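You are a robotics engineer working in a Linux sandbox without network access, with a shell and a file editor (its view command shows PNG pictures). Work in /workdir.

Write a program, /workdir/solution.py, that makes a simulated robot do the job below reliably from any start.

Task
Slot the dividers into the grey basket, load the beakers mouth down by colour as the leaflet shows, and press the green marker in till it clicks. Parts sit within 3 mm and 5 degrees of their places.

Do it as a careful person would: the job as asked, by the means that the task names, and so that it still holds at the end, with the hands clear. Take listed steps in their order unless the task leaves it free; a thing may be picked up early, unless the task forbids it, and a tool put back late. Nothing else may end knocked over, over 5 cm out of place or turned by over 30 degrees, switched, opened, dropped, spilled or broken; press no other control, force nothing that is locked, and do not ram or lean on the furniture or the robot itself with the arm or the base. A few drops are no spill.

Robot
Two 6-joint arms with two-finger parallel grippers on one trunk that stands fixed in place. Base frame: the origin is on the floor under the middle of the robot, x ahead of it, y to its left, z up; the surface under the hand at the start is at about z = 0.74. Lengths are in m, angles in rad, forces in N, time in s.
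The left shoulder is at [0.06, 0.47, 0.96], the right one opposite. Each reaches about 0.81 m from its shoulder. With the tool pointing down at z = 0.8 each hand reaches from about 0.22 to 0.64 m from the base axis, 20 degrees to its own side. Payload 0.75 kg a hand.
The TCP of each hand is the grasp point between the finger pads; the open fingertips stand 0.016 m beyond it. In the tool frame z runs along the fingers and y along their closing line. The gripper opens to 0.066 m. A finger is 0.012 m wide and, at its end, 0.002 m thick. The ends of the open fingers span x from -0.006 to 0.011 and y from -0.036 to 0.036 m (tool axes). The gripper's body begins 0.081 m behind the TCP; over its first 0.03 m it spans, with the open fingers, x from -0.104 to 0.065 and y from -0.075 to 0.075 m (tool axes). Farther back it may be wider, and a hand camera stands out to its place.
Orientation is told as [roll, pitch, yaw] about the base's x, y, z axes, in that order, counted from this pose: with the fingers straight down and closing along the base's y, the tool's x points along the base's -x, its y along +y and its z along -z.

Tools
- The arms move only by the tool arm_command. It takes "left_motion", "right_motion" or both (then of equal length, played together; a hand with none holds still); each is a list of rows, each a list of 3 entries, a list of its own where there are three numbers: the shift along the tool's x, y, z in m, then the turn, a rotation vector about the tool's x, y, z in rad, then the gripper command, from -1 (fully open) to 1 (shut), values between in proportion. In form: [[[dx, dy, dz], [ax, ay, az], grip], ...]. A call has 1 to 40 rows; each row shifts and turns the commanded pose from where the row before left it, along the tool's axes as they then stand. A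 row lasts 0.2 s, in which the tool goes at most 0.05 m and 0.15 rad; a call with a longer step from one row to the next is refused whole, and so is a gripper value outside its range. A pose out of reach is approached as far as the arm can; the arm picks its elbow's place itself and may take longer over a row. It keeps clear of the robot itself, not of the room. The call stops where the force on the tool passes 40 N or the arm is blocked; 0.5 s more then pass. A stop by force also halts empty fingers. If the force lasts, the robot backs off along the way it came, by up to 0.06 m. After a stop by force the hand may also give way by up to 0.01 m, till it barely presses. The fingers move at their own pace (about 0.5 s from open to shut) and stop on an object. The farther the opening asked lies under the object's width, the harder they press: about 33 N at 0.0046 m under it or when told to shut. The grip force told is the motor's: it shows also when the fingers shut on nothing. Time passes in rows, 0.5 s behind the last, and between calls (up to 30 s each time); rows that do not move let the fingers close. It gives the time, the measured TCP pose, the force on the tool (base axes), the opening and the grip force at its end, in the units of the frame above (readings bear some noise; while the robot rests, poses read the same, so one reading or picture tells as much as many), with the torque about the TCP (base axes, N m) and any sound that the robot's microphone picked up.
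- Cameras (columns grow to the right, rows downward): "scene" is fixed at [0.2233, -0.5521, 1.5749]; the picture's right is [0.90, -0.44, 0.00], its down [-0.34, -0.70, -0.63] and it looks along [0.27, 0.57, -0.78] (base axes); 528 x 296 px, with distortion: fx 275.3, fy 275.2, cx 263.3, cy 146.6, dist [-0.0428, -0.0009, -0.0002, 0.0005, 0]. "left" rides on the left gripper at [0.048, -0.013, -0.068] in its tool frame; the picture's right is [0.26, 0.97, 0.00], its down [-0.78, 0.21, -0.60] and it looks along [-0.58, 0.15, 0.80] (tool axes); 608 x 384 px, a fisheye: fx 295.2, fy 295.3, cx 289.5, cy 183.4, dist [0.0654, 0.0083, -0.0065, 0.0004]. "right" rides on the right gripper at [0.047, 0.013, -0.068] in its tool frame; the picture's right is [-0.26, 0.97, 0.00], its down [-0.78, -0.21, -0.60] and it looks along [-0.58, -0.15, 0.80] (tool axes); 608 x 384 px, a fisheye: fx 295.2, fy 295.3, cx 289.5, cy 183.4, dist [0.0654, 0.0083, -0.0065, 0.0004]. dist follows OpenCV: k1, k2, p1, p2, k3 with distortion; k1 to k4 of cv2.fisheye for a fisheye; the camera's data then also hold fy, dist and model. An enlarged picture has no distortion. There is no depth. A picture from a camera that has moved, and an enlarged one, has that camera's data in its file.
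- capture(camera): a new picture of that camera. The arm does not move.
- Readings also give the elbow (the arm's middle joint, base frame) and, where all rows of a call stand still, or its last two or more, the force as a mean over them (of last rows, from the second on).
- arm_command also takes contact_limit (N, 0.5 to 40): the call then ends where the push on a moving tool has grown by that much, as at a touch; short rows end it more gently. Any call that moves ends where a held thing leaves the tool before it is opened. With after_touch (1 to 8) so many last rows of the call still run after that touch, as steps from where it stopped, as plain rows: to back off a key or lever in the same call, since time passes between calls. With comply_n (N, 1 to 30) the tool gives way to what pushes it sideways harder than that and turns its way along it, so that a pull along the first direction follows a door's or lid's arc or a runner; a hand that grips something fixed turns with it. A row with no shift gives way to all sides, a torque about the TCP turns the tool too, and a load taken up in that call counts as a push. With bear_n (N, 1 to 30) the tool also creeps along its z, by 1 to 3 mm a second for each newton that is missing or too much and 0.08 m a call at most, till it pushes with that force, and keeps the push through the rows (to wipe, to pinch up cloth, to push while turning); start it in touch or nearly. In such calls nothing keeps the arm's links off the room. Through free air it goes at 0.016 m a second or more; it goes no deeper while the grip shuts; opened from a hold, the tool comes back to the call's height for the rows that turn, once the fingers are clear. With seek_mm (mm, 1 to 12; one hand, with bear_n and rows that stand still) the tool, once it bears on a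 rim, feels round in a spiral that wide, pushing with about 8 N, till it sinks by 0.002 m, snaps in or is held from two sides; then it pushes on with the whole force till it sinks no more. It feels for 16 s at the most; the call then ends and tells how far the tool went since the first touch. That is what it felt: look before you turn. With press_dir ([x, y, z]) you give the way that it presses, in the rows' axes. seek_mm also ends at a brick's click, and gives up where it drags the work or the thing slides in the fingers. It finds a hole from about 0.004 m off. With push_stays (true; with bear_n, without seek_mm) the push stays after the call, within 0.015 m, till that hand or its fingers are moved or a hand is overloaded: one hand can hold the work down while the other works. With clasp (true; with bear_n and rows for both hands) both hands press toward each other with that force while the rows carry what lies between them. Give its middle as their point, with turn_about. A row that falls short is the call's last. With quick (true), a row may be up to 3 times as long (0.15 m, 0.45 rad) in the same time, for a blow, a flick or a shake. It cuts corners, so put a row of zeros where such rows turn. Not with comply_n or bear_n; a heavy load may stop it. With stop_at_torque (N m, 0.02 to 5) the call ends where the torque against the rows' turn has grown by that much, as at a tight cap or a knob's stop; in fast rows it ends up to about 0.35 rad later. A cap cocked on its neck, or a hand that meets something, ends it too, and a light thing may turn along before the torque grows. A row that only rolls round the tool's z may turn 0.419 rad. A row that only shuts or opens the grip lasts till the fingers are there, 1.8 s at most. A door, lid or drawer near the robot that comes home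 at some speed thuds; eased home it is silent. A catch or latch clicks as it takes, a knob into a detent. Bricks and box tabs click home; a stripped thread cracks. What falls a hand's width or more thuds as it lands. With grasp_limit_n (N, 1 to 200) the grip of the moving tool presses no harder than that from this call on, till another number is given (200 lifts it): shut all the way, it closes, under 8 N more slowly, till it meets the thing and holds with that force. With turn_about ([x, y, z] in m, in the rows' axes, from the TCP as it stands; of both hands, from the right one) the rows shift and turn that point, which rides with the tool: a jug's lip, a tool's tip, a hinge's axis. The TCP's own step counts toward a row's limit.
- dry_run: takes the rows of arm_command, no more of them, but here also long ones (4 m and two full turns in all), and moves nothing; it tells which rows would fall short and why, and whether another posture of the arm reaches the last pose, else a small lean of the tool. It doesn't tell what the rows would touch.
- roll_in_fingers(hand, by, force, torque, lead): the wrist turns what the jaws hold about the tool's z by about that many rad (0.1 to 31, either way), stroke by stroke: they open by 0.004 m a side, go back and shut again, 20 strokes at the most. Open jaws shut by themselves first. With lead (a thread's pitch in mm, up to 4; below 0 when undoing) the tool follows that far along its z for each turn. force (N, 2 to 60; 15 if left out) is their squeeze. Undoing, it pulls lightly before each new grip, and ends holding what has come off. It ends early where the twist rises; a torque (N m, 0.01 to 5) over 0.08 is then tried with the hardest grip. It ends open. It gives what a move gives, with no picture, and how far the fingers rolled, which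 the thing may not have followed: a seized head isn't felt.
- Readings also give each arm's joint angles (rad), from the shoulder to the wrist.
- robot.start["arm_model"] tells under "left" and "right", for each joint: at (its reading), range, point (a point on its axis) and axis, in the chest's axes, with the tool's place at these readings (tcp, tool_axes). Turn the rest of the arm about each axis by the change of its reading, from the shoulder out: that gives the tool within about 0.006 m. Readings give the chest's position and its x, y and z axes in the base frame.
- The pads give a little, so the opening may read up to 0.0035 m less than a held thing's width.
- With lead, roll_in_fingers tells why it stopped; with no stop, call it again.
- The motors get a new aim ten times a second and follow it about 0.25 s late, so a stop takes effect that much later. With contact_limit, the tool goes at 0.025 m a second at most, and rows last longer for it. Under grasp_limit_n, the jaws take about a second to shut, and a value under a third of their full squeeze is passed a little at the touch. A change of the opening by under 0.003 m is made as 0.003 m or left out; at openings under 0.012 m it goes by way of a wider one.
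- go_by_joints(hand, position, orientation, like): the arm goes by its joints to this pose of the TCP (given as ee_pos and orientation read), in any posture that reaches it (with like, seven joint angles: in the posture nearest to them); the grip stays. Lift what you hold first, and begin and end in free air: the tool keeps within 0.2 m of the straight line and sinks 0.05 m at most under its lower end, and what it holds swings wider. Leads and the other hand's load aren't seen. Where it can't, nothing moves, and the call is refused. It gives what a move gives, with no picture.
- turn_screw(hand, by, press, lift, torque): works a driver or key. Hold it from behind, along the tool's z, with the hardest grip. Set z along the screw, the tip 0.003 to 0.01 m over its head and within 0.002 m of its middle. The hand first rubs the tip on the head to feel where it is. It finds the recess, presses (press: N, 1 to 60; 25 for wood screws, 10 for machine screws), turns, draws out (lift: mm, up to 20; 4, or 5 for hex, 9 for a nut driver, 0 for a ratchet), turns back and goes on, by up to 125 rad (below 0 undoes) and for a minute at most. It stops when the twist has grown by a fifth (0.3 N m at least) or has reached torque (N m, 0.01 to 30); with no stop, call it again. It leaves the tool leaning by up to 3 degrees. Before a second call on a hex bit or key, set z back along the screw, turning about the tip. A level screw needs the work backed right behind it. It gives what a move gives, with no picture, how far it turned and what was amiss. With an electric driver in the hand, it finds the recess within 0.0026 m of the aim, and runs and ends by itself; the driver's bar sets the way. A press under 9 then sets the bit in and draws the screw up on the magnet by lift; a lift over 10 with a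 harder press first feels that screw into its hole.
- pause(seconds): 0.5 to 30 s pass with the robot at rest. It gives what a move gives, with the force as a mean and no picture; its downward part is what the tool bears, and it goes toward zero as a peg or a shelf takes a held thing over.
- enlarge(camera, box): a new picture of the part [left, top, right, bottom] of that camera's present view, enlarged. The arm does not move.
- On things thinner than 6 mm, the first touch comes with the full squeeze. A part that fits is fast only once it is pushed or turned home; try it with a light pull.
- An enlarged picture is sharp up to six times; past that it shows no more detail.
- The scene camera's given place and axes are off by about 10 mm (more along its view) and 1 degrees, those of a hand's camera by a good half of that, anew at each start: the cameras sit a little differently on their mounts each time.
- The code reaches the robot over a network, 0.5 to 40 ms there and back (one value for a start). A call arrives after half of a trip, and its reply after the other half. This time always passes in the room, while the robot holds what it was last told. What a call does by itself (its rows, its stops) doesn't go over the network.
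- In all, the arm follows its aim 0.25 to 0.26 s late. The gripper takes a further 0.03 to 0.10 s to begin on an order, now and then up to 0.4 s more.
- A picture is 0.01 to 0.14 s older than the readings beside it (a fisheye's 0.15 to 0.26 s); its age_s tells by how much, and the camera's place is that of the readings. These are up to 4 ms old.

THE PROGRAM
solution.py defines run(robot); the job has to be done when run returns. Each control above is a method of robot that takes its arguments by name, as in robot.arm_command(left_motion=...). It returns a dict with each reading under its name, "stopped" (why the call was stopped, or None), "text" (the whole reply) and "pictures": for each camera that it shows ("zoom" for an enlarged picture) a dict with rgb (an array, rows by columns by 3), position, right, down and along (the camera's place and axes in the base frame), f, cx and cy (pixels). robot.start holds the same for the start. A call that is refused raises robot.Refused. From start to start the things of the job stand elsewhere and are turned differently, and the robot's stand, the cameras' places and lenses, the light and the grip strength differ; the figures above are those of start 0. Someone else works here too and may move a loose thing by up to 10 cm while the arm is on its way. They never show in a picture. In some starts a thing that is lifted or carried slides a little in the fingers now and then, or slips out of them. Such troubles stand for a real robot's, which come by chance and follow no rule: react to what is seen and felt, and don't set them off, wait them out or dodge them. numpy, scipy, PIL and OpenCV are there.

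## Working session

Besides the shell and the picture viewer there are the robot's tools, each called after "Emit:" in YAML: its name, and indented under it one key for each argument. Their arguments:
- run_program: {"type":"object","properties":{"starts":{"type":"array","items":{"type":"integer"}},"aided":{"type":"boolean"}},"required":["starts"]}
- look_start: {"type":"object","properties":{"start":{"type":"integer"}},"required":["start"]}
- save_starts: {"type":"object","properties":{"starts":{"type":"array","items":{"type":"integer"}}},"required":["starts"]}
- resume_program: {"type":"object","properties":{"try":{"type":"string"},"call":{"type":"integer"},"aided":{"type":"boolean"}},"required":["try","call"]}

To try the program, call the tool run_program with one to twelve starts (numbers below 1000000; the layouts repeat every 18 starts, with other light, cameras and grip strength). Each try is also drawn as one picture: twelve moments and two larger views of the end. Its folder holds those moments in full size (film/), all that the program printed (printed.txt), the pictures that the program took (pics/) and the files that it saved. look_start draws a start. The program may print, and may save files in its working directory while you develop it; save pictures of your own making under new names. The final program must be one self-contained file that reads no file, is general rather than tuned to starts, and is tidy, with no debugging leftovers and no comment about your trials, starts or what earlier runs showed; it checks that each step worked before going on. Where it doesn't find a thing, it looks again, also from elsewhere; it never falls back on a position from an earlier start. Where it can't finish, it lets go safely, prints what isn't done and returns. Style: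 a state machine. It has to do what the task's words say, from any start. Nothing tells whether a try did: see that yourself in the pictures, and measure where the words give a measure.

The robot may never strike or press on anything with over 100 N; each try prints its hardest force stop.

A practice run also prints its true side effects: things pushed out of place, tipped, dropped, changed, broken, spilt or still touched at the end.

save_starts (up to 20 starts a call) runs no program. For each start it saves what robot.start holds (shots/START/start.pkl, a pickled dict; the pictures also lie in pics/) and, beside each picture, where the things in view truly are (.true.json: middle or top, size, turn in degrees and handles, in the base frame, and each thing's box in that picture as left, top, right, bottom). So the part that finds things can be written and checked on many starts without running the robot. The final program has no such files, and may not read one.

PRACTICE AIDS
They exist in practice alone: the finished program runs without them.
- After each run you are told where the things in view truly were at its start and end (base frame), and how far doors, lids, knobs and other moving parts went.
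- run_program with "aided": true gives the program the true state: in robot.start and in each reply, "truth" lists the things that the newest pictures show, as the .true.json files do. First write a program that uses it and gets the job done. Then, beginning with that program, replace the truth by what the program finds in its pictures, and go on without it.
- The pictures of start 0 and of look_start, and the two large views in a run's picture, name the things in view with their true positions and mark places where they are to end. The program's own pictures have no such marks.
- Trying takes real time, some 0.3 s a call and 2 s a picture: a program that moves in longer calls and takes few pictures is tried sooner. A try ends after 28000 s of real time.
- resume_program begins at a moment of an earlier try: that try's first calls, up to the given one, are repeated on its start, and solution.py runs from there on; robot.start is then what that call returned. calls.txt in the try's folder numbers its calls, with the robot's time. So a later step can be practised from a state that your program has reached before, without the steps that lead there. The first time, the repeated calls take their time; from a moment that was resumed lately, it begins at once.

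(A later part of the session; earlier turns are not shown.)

```bash
cd /workdir && cat src/p1_geometry.py src/p2_vision.py
```

```text
"""Slots four dividers into the basket, loads nine beakers by colour and presses the marker home.

The joint readings are only roughly right, so every grasp and every insertion is aimed with the
camera of the hand that does it: models of the parts are fitted to the edges in its pictures.
"""
import functools
import itertools

import cv2
import numpy as np
from scipy.spatial.transform import Rotation

# ----------------------------------------------------------------------------------------------
# Dimensions (m)
# ----------------------------------------------------------------------------------------------

TABLE = 0.74

# Basket frame: origin on the table under the middle of the floor, the marker's boss towards -y.
BASKET_HALF = np.array([0.1175, 0.110])
WALL = 0.007
RIM = 0.052
FLOOR = 0.006
GRID_PITCH = np.array([0.015, 0.014])
GRID_HOLE = np.array([0.0098, 0.0089])
CELL_PITCH = np.array([0.075, 0.070])
BOSS = np.array([[-0.015, -0.136, 0.0], [0.015, -0.110, RIM]])
SOCKET = np.array([0.0, -0.123, RIM])
SOCKET_RADIUS = 0.00475

# Divider frame: origin in the middle of the lower edge, x along it, z up.
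DIVIDER_LENGTH = {'black': 0.219, 'white': 0.204}
DIVIDER_PITCH = {'black': 0.075, 'white': 0.070}
DIVIDER_HEIGHT = 0.044
DIVIDER_THICKNESS = 0.004
STAND_HALF = np.array([0.085, 0.100])
STAND_PITCH = 0.052
STAND_FLOOR = 0.006

# Beaker and marker frames: origin in the middle of the mouth or of the cap's underside, z up.
BEAKER_PROFILE = ((0.02845, 0.0), (0.0256, 0.056), (0.0238, 0.072), (0.02265, 0.0865), (0.0216, 0.088))
CAP_PROFILE = ((0.011, 0.0), (0.011, 0.013), (0.009, 0.015))
PIN_LENGTH = 0.010
BLOCK_HEIGHT = 0.014

# The point between the pads at which things are held, in the tool's frame.
PINCH = np.array([0.0015, 0.0, 0.011])

UP = np.array([0.0, 0.0, 1.0])
TOOL_DOWN = np.diag([-1.0, 1.0, -1.0])
HALF_TURN = np.diag([-1.0, -1.0, 1.0, 1.0])


# ----------------------------------------------------------------------------------------------
# Rigid transforms
# ----------------------------------------------------------------------------------------------

def pose(rotation=None, position=(0, 0, 0)):
    T = np.eye(4)
    if rotation is not None:
        T[:3, :3] = rotation
    T[:3, 3] = position
    return T


def shift(*vector):
    return pose(None, np.ravel(vector))


def inverse(T):
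    return pose(T[:3, :3].T, -T[:3, :3].T @ T[:3, 3])


def rot(vector):
    return Rotation.from_rotvec(np.array(vector, float)).as_matrix()


def rotvec(R):
    return Rotation.from_matrix(R[:3, :3]).as_rotvec()


def small_pose(x):
    """The pose of a 6-vector: shift, then rotation vector."""
    return pose(rot(x[3:6]), x[:3])


def pose_vector(T):
    return np.r_[T[:3, 3], rotvec(T)]


def flat_pose(x, y, yaw, z=TABLE):
    return pose(rot([0, 0, yaw]), [x, y, z])


def yaw_of(T):
    return np.arctan2(T[1, 0], T[0, 0])


def lean_of(T):
    return np.arccos(np.clip(T[2, 2], -1, 1))


def apply(T, points):
    return np.asarray(points) @ T[:3, :3].T + T[:3, 3]


def unit(v):
    return v / (np.linalg.norm(v, axis=-1, keepdims=True) + 1e-12)


def wrap(angle, period=2 * np.pi):
    return (angle + period / 2) % period - period / 2


def heading(angle):
    return np.stack([np.cos(angle), np.sin(angle), np.zeros_like(angle, float)], -1)


def turn(angle):
    return pose(rot(angle * UP))


def levelled(T, z=TABLE):
    return flat_pose(T[0, 3], T[1, 3], yaw_of(T), z)


def about(pivot, T):
    """The motion T, taken about a pivot instead of the origin."""
    return shift(pivot) @ T @ shift(-np.asarray(pivot))


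def between(a, b, share):
    """The pose at a share of the straight way from a to b."""
    return pose(rot(rotvec(b @ inverse(a)) * share) @ a[:3, :3], a[:3, 3] + share * (b[:3, 3] - a[:3, 3]))


def tool_pose(point, yaw, tilt):
    """The pinch at a point, the fingers swung by tilt from straight down towards yaw and closing across that."""
    R = rot([0, 0, yaw]) @ rot([0, -tilt, 0]) @ TOOL_DOWN
    return pose(R, point - R @ PINCH)


def box_corners(box):
    return np.array(list(itertools.product(*np.transpose(box))))


# ----------------------------------------------------------------------------------------------
# Pictures and edge models
# ----------------------------------------------------------------------------------------------

def lookup(image, uv):
    """Interpolated values of an image at any array of pixel positions."""
    flat = np.float32(uv).reshape(-1, 2)
    count = len(flat)
    grid = np.zeros((-(-count // 1024) * 1024 + 1024, 2), np.float32)
    grid[:count] = flat
    values = cv2.remap(image, grid.reshape(-1, 1024, 2), None, cv2.INTER_LINEAR, borderMode=cv2.BORDER_REPLICATE)
    return values.reshape((-1,) + image.shape[2:])[:count].reshape(uv.shape[:-1] + image.shape[2:])


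class View:
    """A picture, its lens, the camera's pose and a mask of the pixels that are not to be used."""

    def __init__(self, picture):
        self.rgb = picture['rgb']
        self.size = np.array(self.rgb.shape[1::-1])
        self.focal = np.array([picture['f'], picture.get('fy', picture['f'])])
        self.centre = np.array([picture['cx'], picture['cy']])
        self.lens = picture.get('model')
        self.dist = picture.get('dist')
        axes = np.transpose([picture['right'], picture['down'], picture['along']])
        self.pose = pose(Rotation.from_matrix(axes).as_matrix(), picture['position'])
        self.log_rgb = np.log(cv2.GaussianBlur(np.float32(self.rgb), (0, 0), 0.7) + 8)
        self.grey = np.log(cv2.GaussianBlur(np.float32(self.rgb).mean(2), (0, 0), 0.7) + 15)
        self.blocked = np.zeros(self.rgb.shape[:2], np.uint8)

    def colours(self):
        return Colours(self)

    def _stretch(self, t):
        k, t2 = self.dist, t * t
        if self.lens == 'fisheye':
            return 1 + t2 * (k[0] + t2 * (k[1] + t2 * (k[2] + t2 * k[3])))
        return 1 + np.minimum(t2, 2) * (k[0] + np.minimum(t2, 2) * k[1]) if self.lens else 1

    def project(self, points):
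        """Pixels of points given in the camera's frame."""
        r = np.hypot(points[..., 0], points[..., 1]) + 1e-12
        if self.lens == 'fisheye':
            t = np.minimum(np.arctan2(r, points[..., 2]), 1.8)
        else:
            t = r / np.maximum(points[..., 2], 1e-4)
        return points[..., :2] * (t * self._stretch(t) / r)[..., None] * self.focal + self.centre

    def rays(self, uv):
        """Unit directions of pixels, in the camera's frame."""
        xy = (np.asarray(uv, float) - self.centre) / self.focal
        r = np.linalg.norm(xy, axis=-1, keepdims=True) + 1e-12
        t = r
        for _ in range(8):
            t = r / self._stretch(t)
        angle = t if self.lens == 'fisheye' else np.arctan(t)
        return np.concatenate([xy / r * np.sin(angle), np.cos(angle)], -1)

    def pixels_of(self, points):
        """Pixels of points given in the base frame."""
        return self.project(apply(inverse(self.pose), points))

    def ground(self, uv, z):
        """Where pixels meet the level plane at height z, in the base frame."""
        rays = self.rays(uv) @ self.pose[:3, :3].T
        return self.pose[:3, 3] + rays * ((z - self.pose[2, 3]) / np.minimum(rays[..., 2:], -1e-3))

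    def inside(self, uv, margin=4):
        return np.all((uv >= margin) & (uv < self.size - 1 - margin), -1)

    def usable(self, uv):
        return self.inside(uv) & (lookup(self.blocked, uv) == 0)

    def outline(self, points):
        """Mask of the convex hull of points given in the camera's frame."""
        i, j = np.triu_indices(len(points), 1)
        steps = np.linspace(0, 1, 9)[:, None, None]
        dense = (points[i] + steps * (points[j] - points[i])).reshape(-1, 3)
        dense = dense[dense[:, 2] > 0.003]
        mask = np.zeros_like(self.blocked)
        if len(dense) > 2:
            cv2.fillConvexPoly(mask, cv2.convexHull(np.int32(np.clip(self.project(dense), -4000, 4000))), 255)
        return mask

    def block(self, mask, margin=4):
        disc = cv2.getStructuringElement(cv2.MORPH_ELLIPSE, (2 * margin + 1,) * 2)
        self.blocked |= cv2.dilate(np.uint8(mask > 0) * 255, disc)


class Edges:
    """Sample points on the edges of a part, in its own frame.

    Each has a direction, the normal of the face that must look at the camera (or zeros), the way to
    its brighter side (or zeros) and a weight for telling the right match from a wrong one.
    """

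    def __init__(self, rows=None):
        self.rows = np.zeros((0, 13)) if rows is None else rows

    point = property(lambda self: self.rows[:, 0:3])
    along = property(lambda self: self.rows[:, 3:6])
    face = property(lambda self: self.rows[:, 6:9])
    bright = property(lambda self: self.rows[:, 9:12])
    weight = property(lambda self: self.rows[:, 12])

    def __len__(self):
        return len(self.rows)

    def __getitem__(self, index):
        return Edges(self.rows[index])

    def __add__(self, other):
        return Edges(np.vstack([self.rows, other.rows]))

    def moved(self, T):
        turned = [v @ T[:3, :3].T for v in (self.along, self.face, self.bright)]
        return Edges(np.column_stack([apply(T, self.point), *turned, self.weight]))

    def line(self, a, b, step, face=(0, 0, 0), bright=(0, 0, 0), weight=1.0):
        a, b = np.array(a, float), np.array(b, float)
        count = max(1, round(np.linalg.norm(b - a) / step))
        points = a + (np.arange(count)[:, None] + 0.5) / count * (b - a)
        rest = np.tile(np.r_[unit(b - a), face, bright, weight], (count, 1))
        self.rows = np.vstack([self.rows, np.hstack([points, rest])])

    def add(self, points, along, bright=(0, 0, 0), weight=1.0):
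        rows = np.zeros((len(points), 13))
        rows[:, 0:3], rows[:, 3:6], rows[:, 9:12], rows[:, 12] = points, along, bright, weight
        self.rows = np.vstack([self.rows, rows])

    def rectangle(self, centre, u, v, step, face, outside=0, weight=1.0):
        """Sides of centre +-u +-v; outside is 1 if the outside is the brighter, -1 if the darker."""
        centre, u, v = (np.array(x, float) for x in (centre, u, v))
        for out, side in ((u, v), (-u, v), (v, u), (-v, u)):
            self.line(centre + out - side, centre + out + side, step, face, outside * unit(out), weight)

    def arc(self, radius, z, angles, outside=0):
        out = heading(angles)
        self.add(radius * out + z * UP, heading(angles + np.pi / 2), outside * out)


def edge_frames(view, edges, T):
    """Pixels of the edges, their normals towards the brighter side, and which have such a side."""
    placed = edges.moved(T)
    uv = view.project(placed.point)
    tangent = unit(view.project(placed.point + 1e-4 * placed.along) - uv)
    normal = tangent[:, ::-1] * [-1, 1]
    side = ((view.project(placed.point + 1e-4 * placed.bright) - uv) * normal).sum(1)
    return uv, normal * np.where(side < 0, -1, 1)[:, None], edges.bright.any(1)


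def find_steps(image, uv, normal, signed, span, enough):
    """Offset and strength of the nearest good step in the image along each normal."""
    offsets = np.arange(-span - 1.5, span + 1.6, 0.5)
    line = uv[:, None] + normal[:, None] * offsets[:, None]
    tangent = (normal[:, ::-1] * [-1, 1])[:, None]
    profile = sum(lookup(image, line + k * tangent) for k in (-1.3, 0, 1.3)) / 3
    slope, offsets = profile[:, 3:] - profile[:, :-3], offsets[1:-2] + 0.25
    slope = np.where(signed[:, None], slope, np.abs(slope))
    peak = (slope[:, 1:-1] >= slope[:, :-2]) & (slope[:, 1:-1] > slope[:, 2:])
    merit = peak * np.clip(slope[:, 1:-1], 0, enough) * np.exp(-0.5 * (offsets[1:-1] / span) ** 2)
    rows, best = np.arange(len(uv)), merit.argmax(1) + 1
    before, top, after = (slope[rows, best + k] for k in (-1, 0, 1))
    fine = 0.25 * (before - after) / np.minimum(before - 2 * top + after, -1e-9)
    return offsets[best] + np.clip(fine, -0.5, 0.5), np.where(merit.max(1) > 0, top, 0)


def pose_jacobian(view, points, normal, T):
    """Change of the points' pixels along their normals with a small motion in the part's frame."""
    uv = view.project(apply(T, points))
    slope = np.stack([((view.project(apply(T, points + 1e-5 * e)) - uv) * normal).sum(1) for e in np.eye(3)], 1) / 1e-5
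    return np.hstack([slope, np.cross(points, slope)])


class Fit:
    """A part's pose in the camera's frame, how sure it is, and the share of edges that matched."""

    def __init__(self, T, information, match, count):
        self.T, self.information, self.match, self.count = T, information, match, count


def sureness(*sigma):
    """The information matrix of a pose with these doubts along and about its axes."""
    return np.diag(np.array(sigma, float) ** -2)


def fit_edges(view, shape, T, sigma, spans, image=None, faint=0.025, enough=0.2):
    """Refines the pose T of a part in the camera's frame; sigma tells how far T may be off.

    shape(T) gives the edges that are to be seen at a pose.
    """
    image = view.grey if image is None else image
    start, prior = T, sureness(*sigma) if np.ndim(sigma) == 1 else sigma
    information, match, count = np.zeros((6, 6)), 0.0, 0
    for span in spans:
        edges = shape(T)
        if len(edges) < 8:
            return Fit(T, np.zeros((6, 6)), 0.0, 0)
        uv, normal, signed = edge_frames(view, edges, T)
        offset, strength = find_steps(image, uv, normal, signed, span, enough)
        target, found = uv + normal * offset[:, None], strength > faint
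        for _ in range(4):
            error = ((target - view.project(apply(T, edges.point))) * normal).sum(1)
            weight = found / (1 + (error / (0.3 * span)) ** 2) ** 2 / max(0.6, 0.4 * span) ** 2
            J = pose_jacobian(view, edges.point, normal, T)
            information = J.T @ (J * weight[:, None])
            pull = J.T @ (weight * error) - prior @ pose_vector(inverse(start) @ T)
            T = T @ small_pose(np.linalg.solve(information + prior, pull))
        good = found & (np.abs(error) < 0.8 * view.focal[0] / 300)
        match, count = good @ edges.weight / edges.weight.sum(), int(good.sum())
    return Fit(T, information, match, count)


def search_edges(view, edges, T, moves, blur, image=None, enough=0.15):
    """Scores poses T @ move by the contrast that they put under the edges."""
    image = cv2.GaussianBlur(view.grey if image is None else image, (0, 0), blur)
    slopes = np.dstack([cv2.Sobel(image, cv2.CV_32F, *d) for d in ((1, 0), (0, 1))]) * blur * 0.31
    slopes[view.blocked > 0] = 0
    slopes[[0, -1]] = slopes[:, [0, -1]] = 0
    _, normal, signed = edge_frames(view, edges, T)
    scores = []
    for chunk in np.array_split(T @ moves, 1 + len(moves) * len(edges) // 200000):
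        points = np.einsum('kij,nj->kni', chunk[:, :3, :3], edges.point) + chunk[:, None, :3, 3]
        slope = lookup(slopes, view.project(points))
        across = (slope * normal).sum(-1)
        sideways = np.abs((slope * normal[:, ::-1] * [-1, 1]).sum(-1))
        merit = np.clip(np.where(signed, across, np.abs(across)) - sideways, -enough, enough)
        scores.append(merit @ edges.weight / edges.weight.sum() / enough)
    return np.concatenate(scores)


def level_moves(reach, step, swing=0.0, swing_step=1.0):
    """A lattice of shifts and turns in a part's level plane."""
    ticks = np.arange(-round(reach / step), round(reach / step) + 1) * step
    turns = np.arange(-round(swing / swing_step), round(swing / swing_step) + 1) * swing_step
    x, y, yaw = (m.ravel() for m in np.meshgrid(ticks, ticks, turns))
    moves = np.tile(np.eye(4), (len(x), 1, 1))
    moves[:, :3, :3] = rot(np.outer(yaw, UP))
    moves[:, 0, 3], moves[:, 1, 3] = x, y
    return moves


def best_apart(moves, scores, count, distance):
    """The best moves that lie at least some way from each other."""
    chosen, scores = [], scores.copy()
    for _ in range(count):
        best = scores.argmax()
        if scores[best] == -np.inf:
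            break
        chosen.append(moves[best])
        scores[np.linalg.norm(moves[:, :3, 3] - moves[best, :3, 3], axis=1) < distance] = -np.inf
    return chosen


class Plan:
    """A view laid out on a level plane of the base frame: rows along x, columns along y."""

    def __init__(self, view, z, low=(0.10, -0.70), high=(0.95, 0.85), step=0.004):
        self.low, self.step = np.array(low), step
        x, y = np.meshgrid(*(np.arange(a, b, step) for a, b in zip(low, high)), indexing='ij')
        points = apply(inverse(view.pose), np.dstack([x, y, np.full_like(x, z)]))
        self.uv = view.project(points)
        self.seen = view.usable(self.uv) & (points[..., 2] > 0.02)

    def of(self, image):
        return lookup(image, self.uv) * self.seen

    def match(self, image, template, half, yaws, count, apart, least):
        """Best (x, y, yaw) for a pattern template(x, y) of the given half size."""
        ticks = np.arange(-round(half / self.step), round(half / self.step) + 1) * self.step
        x, y = np.meshgrid(ticks, ticks, indexing='ij')
        scores = []
        for yaw in yaws:
            kernel = np.float32(template(x * np.cos(yaw) + y * np.sin(yaw), y * np.cos(yaw) - x * np.sin(yaw)))
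            kernel /= kernel[kernel > 0].sum()
            scores.append(cv2.filter2D(np.float32(image), -1, kernel, borderType=cv2.BORDER_CONSTANT))
        best, which = np.max(scores, 0), np.argmax(scores, 0)
        cells = [tuple(np.int32((spot - self.low) / self.step + 0.5)) for spot in self.peaks(best, count, apart, least)]
        return [(*(self.low + np.array(cell) * self.step), yaws[which[cell]]) for cell in cells]

    def peaks(self, score, count, apart, least):
        """The (x, y) of the highest scores that lie some way apart."""
        score, found = np.float32(score).copy(), []
        while len(found) < count and score.max() > least:
            i, j = np.unravel_index(score.argmax(), score.shape)
            found.append(self.low + np.array([i, j]) * self.step)
            cv2.circle(score, (int(j), int(i)), round(apart / self.step), -1e9, -1)
        return found


class Colours:
    """A view's colours, taken against the table's so that light and colour cast drop out."""

    def __init__(self, view):
        rgb = view.log_rgb
        level = rgb.mean(2)
        plain = (np.ptp(rgb, axis=2) < 0.4) & (view.blocked == 0)
        plain &= level >= np.percentile(level[plain], 75) if plain.any() else True
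        table = np.median(rgb[plain], 0) if plain.any() else np.full(3, 5.2)
        self.level = level - table.mean()
        red, green, blue = np.moveaxis(rgb - table, 2, 0)
        self.strength = {'red': red - np.maximum(green, blue) - np.abs(green - blue),
                         'yellow': np.minimum(red, green + 0.2) - blue,
                         'blue': blue - red,
                         'green': green - np.maximum(red, blue)}
        self.vivid = np.ptp(rgb - table, axis=2)
        self.cold = blue - red

    def mask(self, colour):
        return self.strength[colour] > {'red': 0.35, 'yellow': 0.85, 'blue': 0.6, 'green': 0.25}[colour]


# ----------------------------------------------------------------------------------------------
# The fingers, as the hand's own camera sees them
# ----------------------------------------------------------------------------------------------

# One finger in the tool's frame, y counted outwards from the tip's inner face.
FINGER_LINES = (((0.01399, 0.01397, -0.01246), (0.00842, 0.00239, 0.01453)),
                ((0.00485, 0.0001, 0.01544), (-0.00355, 0.0001, 0.01462)),
                ((-0.00179, 0.00021, 0.01349), (-0.02196, 0.00583, -0.04258)))
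FINGER_HULLS = (((0.007, 0, 0.016), (0.007, 0.0025, 0.016), (-0.003, 0, 0.016), (0.015, 0.016, -0.016),
                 (0.016, 0.003, -0.016), (-0.026, 0.007, -0.05), (-0.026, 0.03, -0.05), (0.018, 0.03, -0.05)),
                tuple((x, y, z) for x, z in ((0.015, -0.016), (0.024, -0.028), (0.027, -0.037), (0.022, -0.05),
                                             (0.02, -0.075), (-0.026, -0.075), (-0.026, -0.05))
                      for y in (0.005, 0.016 if z > -0.02 else 0.03)))


def finger_points(points, side, gap):
    return (np.array(points) + [0, gap / 2, 0]) * [1, side, 1]


def block_fingers(view, mount, gap):
    for side in (-1, 1):
        for hull in FINGER_HULLS:
            view.block(view.outline(apply(inverse(mount), finger_points(hull, side, gap))), 5)


def finger_edges(gap):
    edges = Edges()
    for side in (-1, 1):
        for line, step, out in zip(FINGER_LINES, (0.002, 0.0011, 0.0024), ((0, side, 1), UP, (-1, -side, 0))):
            a, b = finger_points(line, side, gap)
            edges.line(a + 0.08 * (b - a), b - 0.08 * (b - a), step, bright=out)
    return edges


def fit_mount(view, nominal, gap):
    """The tool's pose in the camera's frame, from the outline of the open fingers."""
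    edges, T = finger_edges(gap), inverse(nominal)
    ticks = np.arange(-12, 13) * 0.001
    moves = np.array([shift(nominal[:3, :3] @ [x, y, 1.8 * z]) for x, y, z in itertools.product(ticks, repeat=3)])
    T = T @ moves[search_edges(view, edges, T, moves, 1.8, enough=0.6).argmax()]
    return fit_edges(view, lambda T: edges, T, [0.004] * 3 + [0.008] * 3, (4, 2.5, 1.5, 1.5), faint=0.1, enough=0.6)
```

```bash
cd /workdir && cat src/p3_parts.py
```

```text
# ----------------------------------------------------------------------------------------------
# The parts
# ----------------------------------------------------------------------------------------------

def boxes_hide(boxes, points, eye):
    """Which points have one of the boxes between them and the eye."""
    hidden = np.zeros(len(points), bool)
    way = eye - points + 1e-12
    for low, high in boxes:
        a, b = (low + 3e-4 - points) / way, (high - 3e-4 - points) / way
        near, far = np.minimum(a, b).max(1), np.maximum(a, b).min(1)
        hidden |= (near < far) & (far > 0) & (near < 1)
    return hidden


def box_distance(box, points):
    return np.max(np.maximum(box[0] - points, points - box[1]), -1)


class Part:
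    """A thing on the table: its pose T in the base frame, its looks and the room that it takes."""

    faint, enough, spacing, colour, relayed = 0.025, 0.2, 0, None, False

    def __init__(self, name, T):
        self.name, self.T = name, T

    place = property(lambda self: self.T[:3, 3])

    def corners(self, margin=0.0):
        """Corners of a box round the part, in the base frame."""
        boxes = np.array(self.boxes)
        return apply(self.T, box_corners([boxes[:, 0].min(0) - margin, boxes[:, 1].max(0) + margin]))

    def image(self, view):
        return view.grey

    def hides(self, points, eye):
        return boxes_hide(self.boxes, points, eye)

    def clearance(self, points):
        """How far points of the base frame stay from the part."""
        local = apply(inverse(self.T), points)
        return np.min([box_distance(box, local) for box in self.boxes], 0)

    def visible(self, view, T, others, edges=None, thin=True):
        """The edges that a view shows if the part's pose in the camera's frame is T."""
        eye = inverse(T)[:3, 3]
        edges = self.edges(eye) if edges is None else edges
        edges = edges[((unit(eye - edges.point) * edges.face).sum(1) > 0.08) | ~edges.face.any(1)]
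        edges = edges[view.usable(view.project(apply(T, edges.point)))]
        if self.spacing and thin:
            placed = edges.moved(T)
            length = np.linalg.norm(view.project(placed.point + self.spacing * placed.along) - view.project(placed.point), axis=1)
            edges = edges[(edges.point @ [711.3, 1013.7, 1309.1]) % 1 < length / 2.5]
        for other in others:
            if other is not self:
                into = inverse(other.T) @ view.pose
                edges = edges[~other.hides(apply(into @ T, edges.point), into[:3, 3])]
        return edges

    def scale(self, view, T):
        """Pixels a metre at the part."""
        return view.focal[0] / np.linalg.norm(apply(T, self.middle))

    def refine(self, view, T, others, sigma, doubt=0.002):
        """Fits the part near the pose T in the camera's frame."""
        least = max(1.2, view.focal[0] / 500)
        spans = np.geomspace(np.clip(doubt * self.scale(view, T), 2 * least, 25), least, 5)
        return fit_edges(view, lambda T: self.visible(view, T, others), T, sigma, spans, self.image(view),
                         self.faint, self.enough)

    def search(self, view, T, others, moves, step, count=1):
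        """The best of the poses T @ move, which lie about a step apart."""
        edges = self.visible(view, T, others)
        if len(edges) < 8:
            return [T]
        blur = np.clip(0.6 * step * self.scale(view, T), 1, 8)
        scores = search_edges(view, edges[::1 + len(edges) // 400], T, moves, blur, self.image(view), self.enough)
        return [T @ move for move in best_apart(moves, scores, count, 4 * step)]

    def locate(self, view, others, reach, swing=0.0, lean=0.004):
        """Fits the part as it stands, within some reach and turn of its pose. Gives its pose and the fit."""
        T, step = inverse(view.pose) @ self.T, max(0.0012, reach / 10)
        moves = level_moves(reach, step, swing, step / 0.1)
        fits = [self.refine(view, T, others, [0.003, 0.003, 0.0007, lean, 0.004, 0.02], 1.5 * step)
                for T in self.search(view, T, others, moves, step, 2)]
        fit = max(fits, key=lambda fit: fit.match)
        return view.pose @ fit.T, fit

    def locate_held(self, view, others, across):
        """Fits the part as it may have slid and turned between the pads; across is the doubt along their closing line."""
        T, ticks = inverse(view.pose) @ self.T, np.arange(-7, 8)
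        moves = np.array([shift(0.0018 * x, 0, 0.0018 * z) @ about(self.pinch, pose(rot([0, self.tip_step * tip, 0])))
                          for x, z, tip in itertools.product(ticks, ticks, ticks)])
        to_pinch = np.eye(6)
        to_pinch[:3, 3:] = np.cross(np.eye(3), self.pinch).T
        prior = to_pinch.T @ sureness(0.005, across, 0.005, 0.008, 0.08, 0.003) @ to_pinch
        starts = [T] + self.search(view, T, others, moves, 0.0018, 2)
        fits = [self.refine(view, start, others, prior, 0.0025) for start in starts]
        fit = max(fits, key=lambda fit: fit.match + 0.03 * (fit is fits[0]))
        return view.pose @ fit.T, fit

    def share(self, view, T, others, edges=None):
        """How many edges a view could show of the part at the pose T, and the share that it does show."""
        edges = self.visible(view, T, others, edges)
        if not len(edges):
            return 0, 0.0
        uv, normal, signed = edge_frames(view, edges, T)
        near = max(1, view.focal[0] / 400)
        offset, strength = find_steps(self.image(view), uv, normal, signed, 2 * near, self.enough)
        return len(edges), np.mean((np.abs(offset) < near) & (strength > 1.5 * self.faint))


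class Basket(Part):
    """The body's edges leave out the boss, so that they fit from both ends."""

    middle = RIM / 2 * UP

    def __init__(self, T):
        super().__init__('basket', T)
        self.body, self.boss, self.boxes = Edges(), Edges(), [BOSS]
        for i, j in itertools.product(range(-6, 7), repeat=2):
            self.body.rectangle([*(GRID_PITCH * [i, j]), FLOOR], [GRID_HOLE[0] / 2, 0, 0], [0, GRID_HOLE[1] / 2, 0],
                                1, UP, 1, 0.4)
        for axis, sign in itertools.product((0, 1), (-1, 1)):
            self._add_wall(axis, sign * np.eye(3)[axis], np.eye(3)[1 - axis])
        self.boss.arc(SOCKET_RADIUS, 0, np.arange(16) * np.pi / 8, 1)
        self.boss = self.boss.moved(shift(SOCKET))
        (x, y0, _), (_, y1, _) = BOSS
        for a, b in (((x, y0 + 0.003), (x, y1 - 0.003)), ((-x, y0 + 0.003), (-x, y1 - 0.003)),
                     ((x + 0.003, y0), (-x - 0.003, y0))):
            self.boss.line([*a, RIM], [*b, RIM], 0.003)

    def _add_wall(self, axis, out, along):
        outer, half, pitch = BASKET_HALF[axis], BASKET_HALF[1 - axis], CELL_PITCH[1 - axis]
        inner, top = outer - WALL, RIM * UP
        for a, b in ((-half, -0.016), (0.016, half)) if axis else ((-half, half),):
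            self.body.line(out * outer + along * a + top, out * outer + along * b + top, 0.005)
        self.body.line(out * inner - along * (half - WALL) + top, out * inner + along * (half - WALL) + top, 0.005)
        for cell, k in itertools.product((-1, 1) if axis else (-1, 0, 1), (-1, 0, 1)):
            for depth, face in ((inner, -out), (outer, out)):
                self.body.rectangle(out * depth + along * (cell * pitch + k * 0.014) + 0.0273 * UP,
                                    along * 0.004, 0.0133 * UP, 0.009, face, weight=0.6)
        for groove, k in itertools.product((-0.5, 0.5), (-0.0077, -0.0027, 0.0027, 0.0077)):
            foot = out * (inner - 0.005) + along * (groove * pitch + k)
            self.body.line(foot + 0.01 * UP, foot + 0.045 * UP, 0.009, -out, weight=0.6)
        corners = np.array([out * inner - along * half, out * outer + along * half + top])
        self.boxes.append(np.array([corners.min(0), corners.max(0)]))

    def edges(self, eye):
        return self.body[~self.hides(self.body.point, eye)]

    def fit(self, view, T, others, doubt=0.003, tilt=0.01):
        """Fits the basket near the pose T in the camera's frame, which may be off by doubt and tilt."""
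        def shape(T):
            edges = self.visible(view, T, others)
            return edges[view.colours.vivid[tuple(np.int32(view.project(apply(T, edges.point)) + 0.5).T[::-1])] < 0.5]

        def outline(T):
            edges = shape(T)
            return edges[edges.weight >= 1]

        edges = outline(T) if doubt > 0.012 else shape(T)
        if len(edges) < 30:
            return Fit(T, np.zeros((6, 6)), 0.0, 0)
        scale, step = self.scale(view, T), max(0.0015, doubt / 8)
        moves = level_moves(doubt, step, min(4 * doubt, 0.1), step / 0.11)
        scores = search_edges(view, edges[::1 + len(edges) // 400], T, moves, max(1.0, 0.6 * step * scale))
        sigma = [doubt + 0.002] * 3 + [tilt, tilt, tilt + 2 * doubt]
        fits = []
        for move in best_apart(moves, scores, 1 if doubt < 0.005 else 3, 0.006):
            start = T @ move
            if tilt > 0.02:
                start = fit_edges(view, outline, start, sigma, np.array([7, 5, 3, 2]) * 0.001 * scale, enough=0.4).T
            fits.append(fit_edges(view, shape, start, sigma, (max(2.5, 0.0025 * scale), 2.5, 1.5, 1.2)))
        best = max(fits, key=lambda fit: fit.match)
        if doubt > 0.007 and best.match > 0.4:
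            for step in ((1, 0), (-1, 0), (0, 1), (0, -1)):
                fits.append(fit_edges(view, shape, best.T @ shift(*(GRID_PITCH * step), 0), sigma, (2.5, 1.5, 1.2)))
        return max(fits, key=lambda fit: fit.match)

    def boss_evidence(self, view, T, others):
        """Above zero if the boss is at the end where the pose T has it, below zero if at the other."""
        seen = [self.share(view, T @ way, others, self.boss) for way in (np.eye(4), HALF_TURN)]
        here, there = ((share - 0.45) * count / len(self.boss) for count, share in seen)
        return here - there

    @staticmethod
    def candidates(view):
        """Rough (x, y, yaw) of patches that have the basket's size and colour."""
        colours = view.colours
        like = np.clip(np.minimum((-colours.level - 0.12) / 0.15, colours.cold / 0.06), 0, 1)
        like = np.where(colours.vivid > 0.5, 0.5, like * (colours.level > -1.5))
        plan = Plan(view, TABLE + RIM / 2, (0.15, -0.40), (0.85, 0.55))

        def square(x, y):
            size = np.maximum(np.abs(x), np.abs(y))
            return (size < 0.115) - 1.5 * ((size > 0.125) & (size < 0.15))

        return plan.match(plan.of(np.float32(like - 0.4)), square, 0.21, np.arange(18) * np.pi / 36, 2, 0.06, 0.1)


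class Stand(Part):
    """The wooden board whose clips hold the dividers along its x."""

    middle, faint, enough = np.zeros(3), 0.04, 0.2

    def __init__(self, T):
        super().__init__('stand', T)
        self.boxes = [np.array([[*-STAND_HALF, 0], [*STAND_HALF, STAND_FLOOR]])]

    def image(self, view):
        return np.clip(view.colours.strength['yellow'], 0, 0.6)

    def edges(self, eye):
        edges = Edges()
        edges.rectangle([0, 0, 0], [STAND_HALF[0], 0, 0], [0, STAND_HALF[1], 0], 0.004, (0, 0, 0), -1)
        edges.rows[:, 2] = STAND_FLOOR * (((eye - edges.point) * edges.bright).sum(1) > 0)
        return edges

    def slots(self):
        return [self.T @ shift(0, k * STAND_PITCH, STAND_FLOOR) for k in (-1.5, -0.5, 0.5, 1.5)]

    @staticmethod
    def candidates(view):
        """Rough poses of patches that have the board's size and colour."""
        yellow = view.colours.strength['yellow']
        plan = Plan(view, TABLE + STAND_FLOOR, (0.15, -0.10), (0.95, 0.85))

        def board(x, y):
            beyond = np.maximum(np.abs(x) - STAND_HALF[0], np.abs(y) - STAND_HALF[1])
            return (beyond < 0) - 2.0 * ((beyond > 0.003) & (beyond < 0.025))

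        wood = plan.of(np.float32((yellow > 0.2) & (yellow < 0.7))) + 0.2 * ~plan.seen
        return [flat_pose(*found) for found in plan.match(wood, board, 0.17, np.arange(45) * np.pi / 45, 2, 0.05, 0.15)]


class Divider(Part):
    """A plate with nine windows and two slots, which open upwards in a black one and downwards in a white one."""

    middle, spacing = DIVIDER_HEIGHT / 2 * UP, 0.0015
    pinch, width, opening, squeeze, tip_step = 0.035 * UP, DIVIDER_THICKNESS, 0.026, 200, 0.02
    turns, tilts = np.array([0, np.pi]), np.arange(-8, 15) * 0.05

    def __init__(self, colour, T):
        super().__init__(colour + ' divider', T)
        self.colour, self.half = colour, DIVIDER_LENGTH[colour] / 2
        pitch, height, thick = DIVIDER_PITCH[colour], DIVIDER_HEIGHT, DIVIDER_THICKNESS / 2
        self.boxes = [np.array([[-self.half, -thick, 0], [self.half, thick, height]])]
        self.windows = np.array([cell * pitch + k * 0.016 for cell in (-1, 0, 1) for k in (-1, 0, 1)])
        self.sides = Edges()
        for x in self.windows:
            self.sides.rectangle([x, 0, 0.022], [0.0045, 0, 0], 0.01 * UP, self.spacing, (0, 0, 0), -1, 0.6)
        slotted, plain, out = (height, 0, UP) if colour == 'black' else (0, height, -UP)
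        self.sides.line([0.003 - self.half, 0, plain], [self.half - 0.003, 0, plain], self.spacing, bright=-out)
        self.sides.line([0.006 - pitch / 2, 0, slotted], [pitch / 2 - 0.006, 0, slotted], self.spacing, bright=out)
        for sign in (-1, 1):
            way = np.array([sign, 0, 0])
            self.sides.line(way * (pitch / 2 + 0.006) + slotted * UP, way * (self.half - 0.003) + slotted * UP, self.spacing,
                            bright=out)
            self.sides.line(way * self.half + 0.003 * UP, way * self.half + (height - 0.003) * UP, self.spacing, bright=way)
            for wall in (-1, 1):
                foot = way * (pitch / 2 + wall * 0.0027) + slotted * UP
                self.sides.line(foot - 0.006 * out, foot - 0.021 * out, self.spacing, bright=-wall * way, weight=0.6)

    def image(self, view):
        return view.grey if self.colour == 'black' else np.ascontiguousarray(view.log_rgb[..., 2])

    def coloured(self, view, T, others):
        """The share of the plate's upper band that has its colour, at the pose T in the camera's frame."""
        band = Edges()
        band.line([0.004 - self.half, 0, 0.040], [self.half - 0.004, 0, 0.040], 0.002)
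        uv = view.project(apply(T, self.visible(view, T, others, band, False).point))
        level, yellow = lookup(view.colours.level, uv), lookup(view.colours.strength['yellow'], uv)
        return np.mean(level < -0.75 if self.colour == 'black' else (level > -0.6) & (yellow < 0.22)) if len(uv) else 0.0

    def edges(self, eye):
        """Outlines, which lie on the far face where a rim looks at the eye, and the creases before those."""
        sides = self.sides
        near = np.array([0, np.sign(eye[1]) * DIVIDER_THICKNESS / 2, 0])
        sight = eye - sides.point
        facing = (sight * sides.bright).sum(1)
        depth = DIVIDER_THICKNESS * np.abs(sight) / (abs(eye[1]) + 1e-6)
        outer = (np.abs(sides.point[:, 0]) > self.half - 1e-4) | (np.abs(sides.point[:, 2] - 0.022) > 0.0219)
        through = outer | ((depth[:, 0] < 0.0045) & (depth[:, 2] < 0.008))
        wide = np.abs(facing) / np.linalg.norm(sight, axis=1) ** 2 > 2
        outline, crease = Edges(), Edges()
        outline.add(sides.point + np.where(facing > 0, -1, 1)[:, None] * near, sides.along,
                    sides.bright * (through & (self.colour == 'black'))[:, None], sides.weight)
        crease.add(sides.point + near, sides.along, weight=sides.weight / 2)
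        return outline[through | (facing <= 0)] + crease[(facing > 0) & wide]


class Round(Part):
    """A solid of revolution, told from its background by its colour.

    Of its profile, pairs of radius and height, every second piece is a plain cone.
    """

    faint, enough, tip_step = 0.06, 0.5, 0.04
    turns, tilts = np.arange(32) * np.pi / 16, np.arange(19) * 0.05

    def __init__(self, name, colour, T, profile):
        super().__init__(name, T)
        self.colour, self.profile = colour, np.array(profile)
        self.height = self.profile[-1, 1]
        self.middle = self.height / 2 * UP
        self.boxes = [np.array([[-1, -1, 0], [1, 1, 0]]) * self.radius(0) + np.outer([0, self.height], UP)]
        self.width = 2 * self.radius(self.pinch[2])

    def radius(self, z):
        return np.interp(z, self.profile[:, 1], self.profile[:, 0])

    def image(self, view):
        return np.clip(view.colours.strength[self.colour], -0.1, 3)

    def edges(self, eye):
        """The outline: where a piece of the surface that faces the eye meets one that does not."""
        bearing, spread = np.arctan2(eye[1], eye[0]), np.hypot(eye[0], eye[1]) + 1e-9
        corners = np.vstack([[0, 0], self.profile, [0, self.height]])
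        normals = unit(np.diff(corners, axis=0))[:, ::-1] * [1, -1]
        bias = (normals * ([0, eye[2]] - corners[:-1])).sum(1)
        angles = (np.arange(96) + 0.5) * np.pi / 48
        facing = np.outer(normals[:, 0] * spread, np.cos(angles)) + bias[:, None] > 0
        edges = Edges()
        for k, (radius, z) in enumerate(self.profile):
            edges.arc(radius, z, bearing + angles[facing[k] != facing[k + 1]], -1)
        for k in range(1, len(self.profile), 2):
            cosine = -bias[k] / (normals[k, 0] * spread)
            for out in heading(bearing + np.arccos(cosine) * np.array([1, -1])) if abs(cosine) < 1 else ():
                edges.line(*(radius * out + z * UP for radius, z in corners[k:k + 2]), corners[1, 0] / 12, bright=-out)
        return edges

    def visible(self, view, T, others, edges=None, thin=True):
        """Leaves out the outline that has a thing of the same colour behind it."""
        edges = super().visible(view, T, others, edges, thin)
        for other in others:
            if other is not self and other.colour == self.colour:
                into = inverse(other.T) @ view.pose
                points = apply(into @ T, edges.point)
                edges = edges[~other.hides(points, points + 3 * (points - into[:3, 3]))]
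        return edges

    def coloured(self, view, others):
        """How much of the part's top a view could show, and the share of that which has its colour."""
        top = Edges()
        for share in (0.3, 0.7):
            top.arc(share * self.radius(self.height), self.height, np.arange(12) * np.pi / 6)
        T = inverse(view.pose) @ self.T
        uv = view.project(apply(T, Part.visible(self, view, T, others, top).point))
        return len(uv) / len(top), lookup(np.float32(view.colours.mask(self.colour)), uv).mean() if len(uv) else 0.0

    def hides(self, points, eye):
        way = eye - points
        nearest = -(points[:, :2] * way[:, :2]).sum(1) / ((way[:, :2] ** 2).sum(1) + 1e-12)
        ends = (np.array([[0], [self.height]]) - points[:, 2]) / (way[:, 2] + 1e-12)
        first, last = np.maximum(ends.min(0), 0), np.minimum(ends.max(0), 1)
        closest = points + way * np.clip(nearest, first, last)[:, None]
        return (first < last) & (np.hypot(*closest.T[:2]) < self.radius(closest[:, 2]) + 0.002)

    def clearance(self, points):
        x, y, z = np.moveaxis(apply(inverse(self.T), points), -1, 0)
        return np.maximum(np.hypot(x, y) - self.radius(z), np.maximum(z - self.height, -z))

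    def candidates(self, view, floor, count):
        """Rough poses at which the part could stand on a floor, going by colour alone."""
        own = np.float32(view.colours.mask(self.colour))
        covered = np.maximum(own, 0.8 * np.float32(view.colours.vivid > 0.6))
        score = 1.0
        for z, image in ((self.height, own), (self.height / 2, covered), (0, covered)):
            plan = Plan(view, floor + z, step=self.radius(self.height) / 7)
            size = 2 * round(0.9 * self.radius(z) / plan.step) + 1
            disc = np.float32(cv2.getStructuringElement(cv2.MORPH_ELLIPSE, (size, size)))
            unseen = np.float32(~plan.seen) * (0.5 if z == self.height else 0.7)
            score = score * cv2.filter2D(plan.of(image) + unseen, -1, disc / disc.sum())
        return [flat_pose(x, y, 0, floor) for x, y in plan.peaks(score, count, 1.2 * self.radius(self.height), 0.45)]


class Beaker(Round):
    pinch, opening, squeeze = 0.072 * UP, 0.062, 20

    def __init__(self, colour, T):
        super().__init__(colour + ' beaker', colour, T, BEAKER_PROFILE)


class Marker(Round):
    pinch, opening, squeeze, tilts = 0.0105 * UP, 0.028, 200, np.arange(-10, 16) * 0.05

    def __init__(self, T):
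        super().__init__('green marker', 'green', T, CAP_PROFILE)
```

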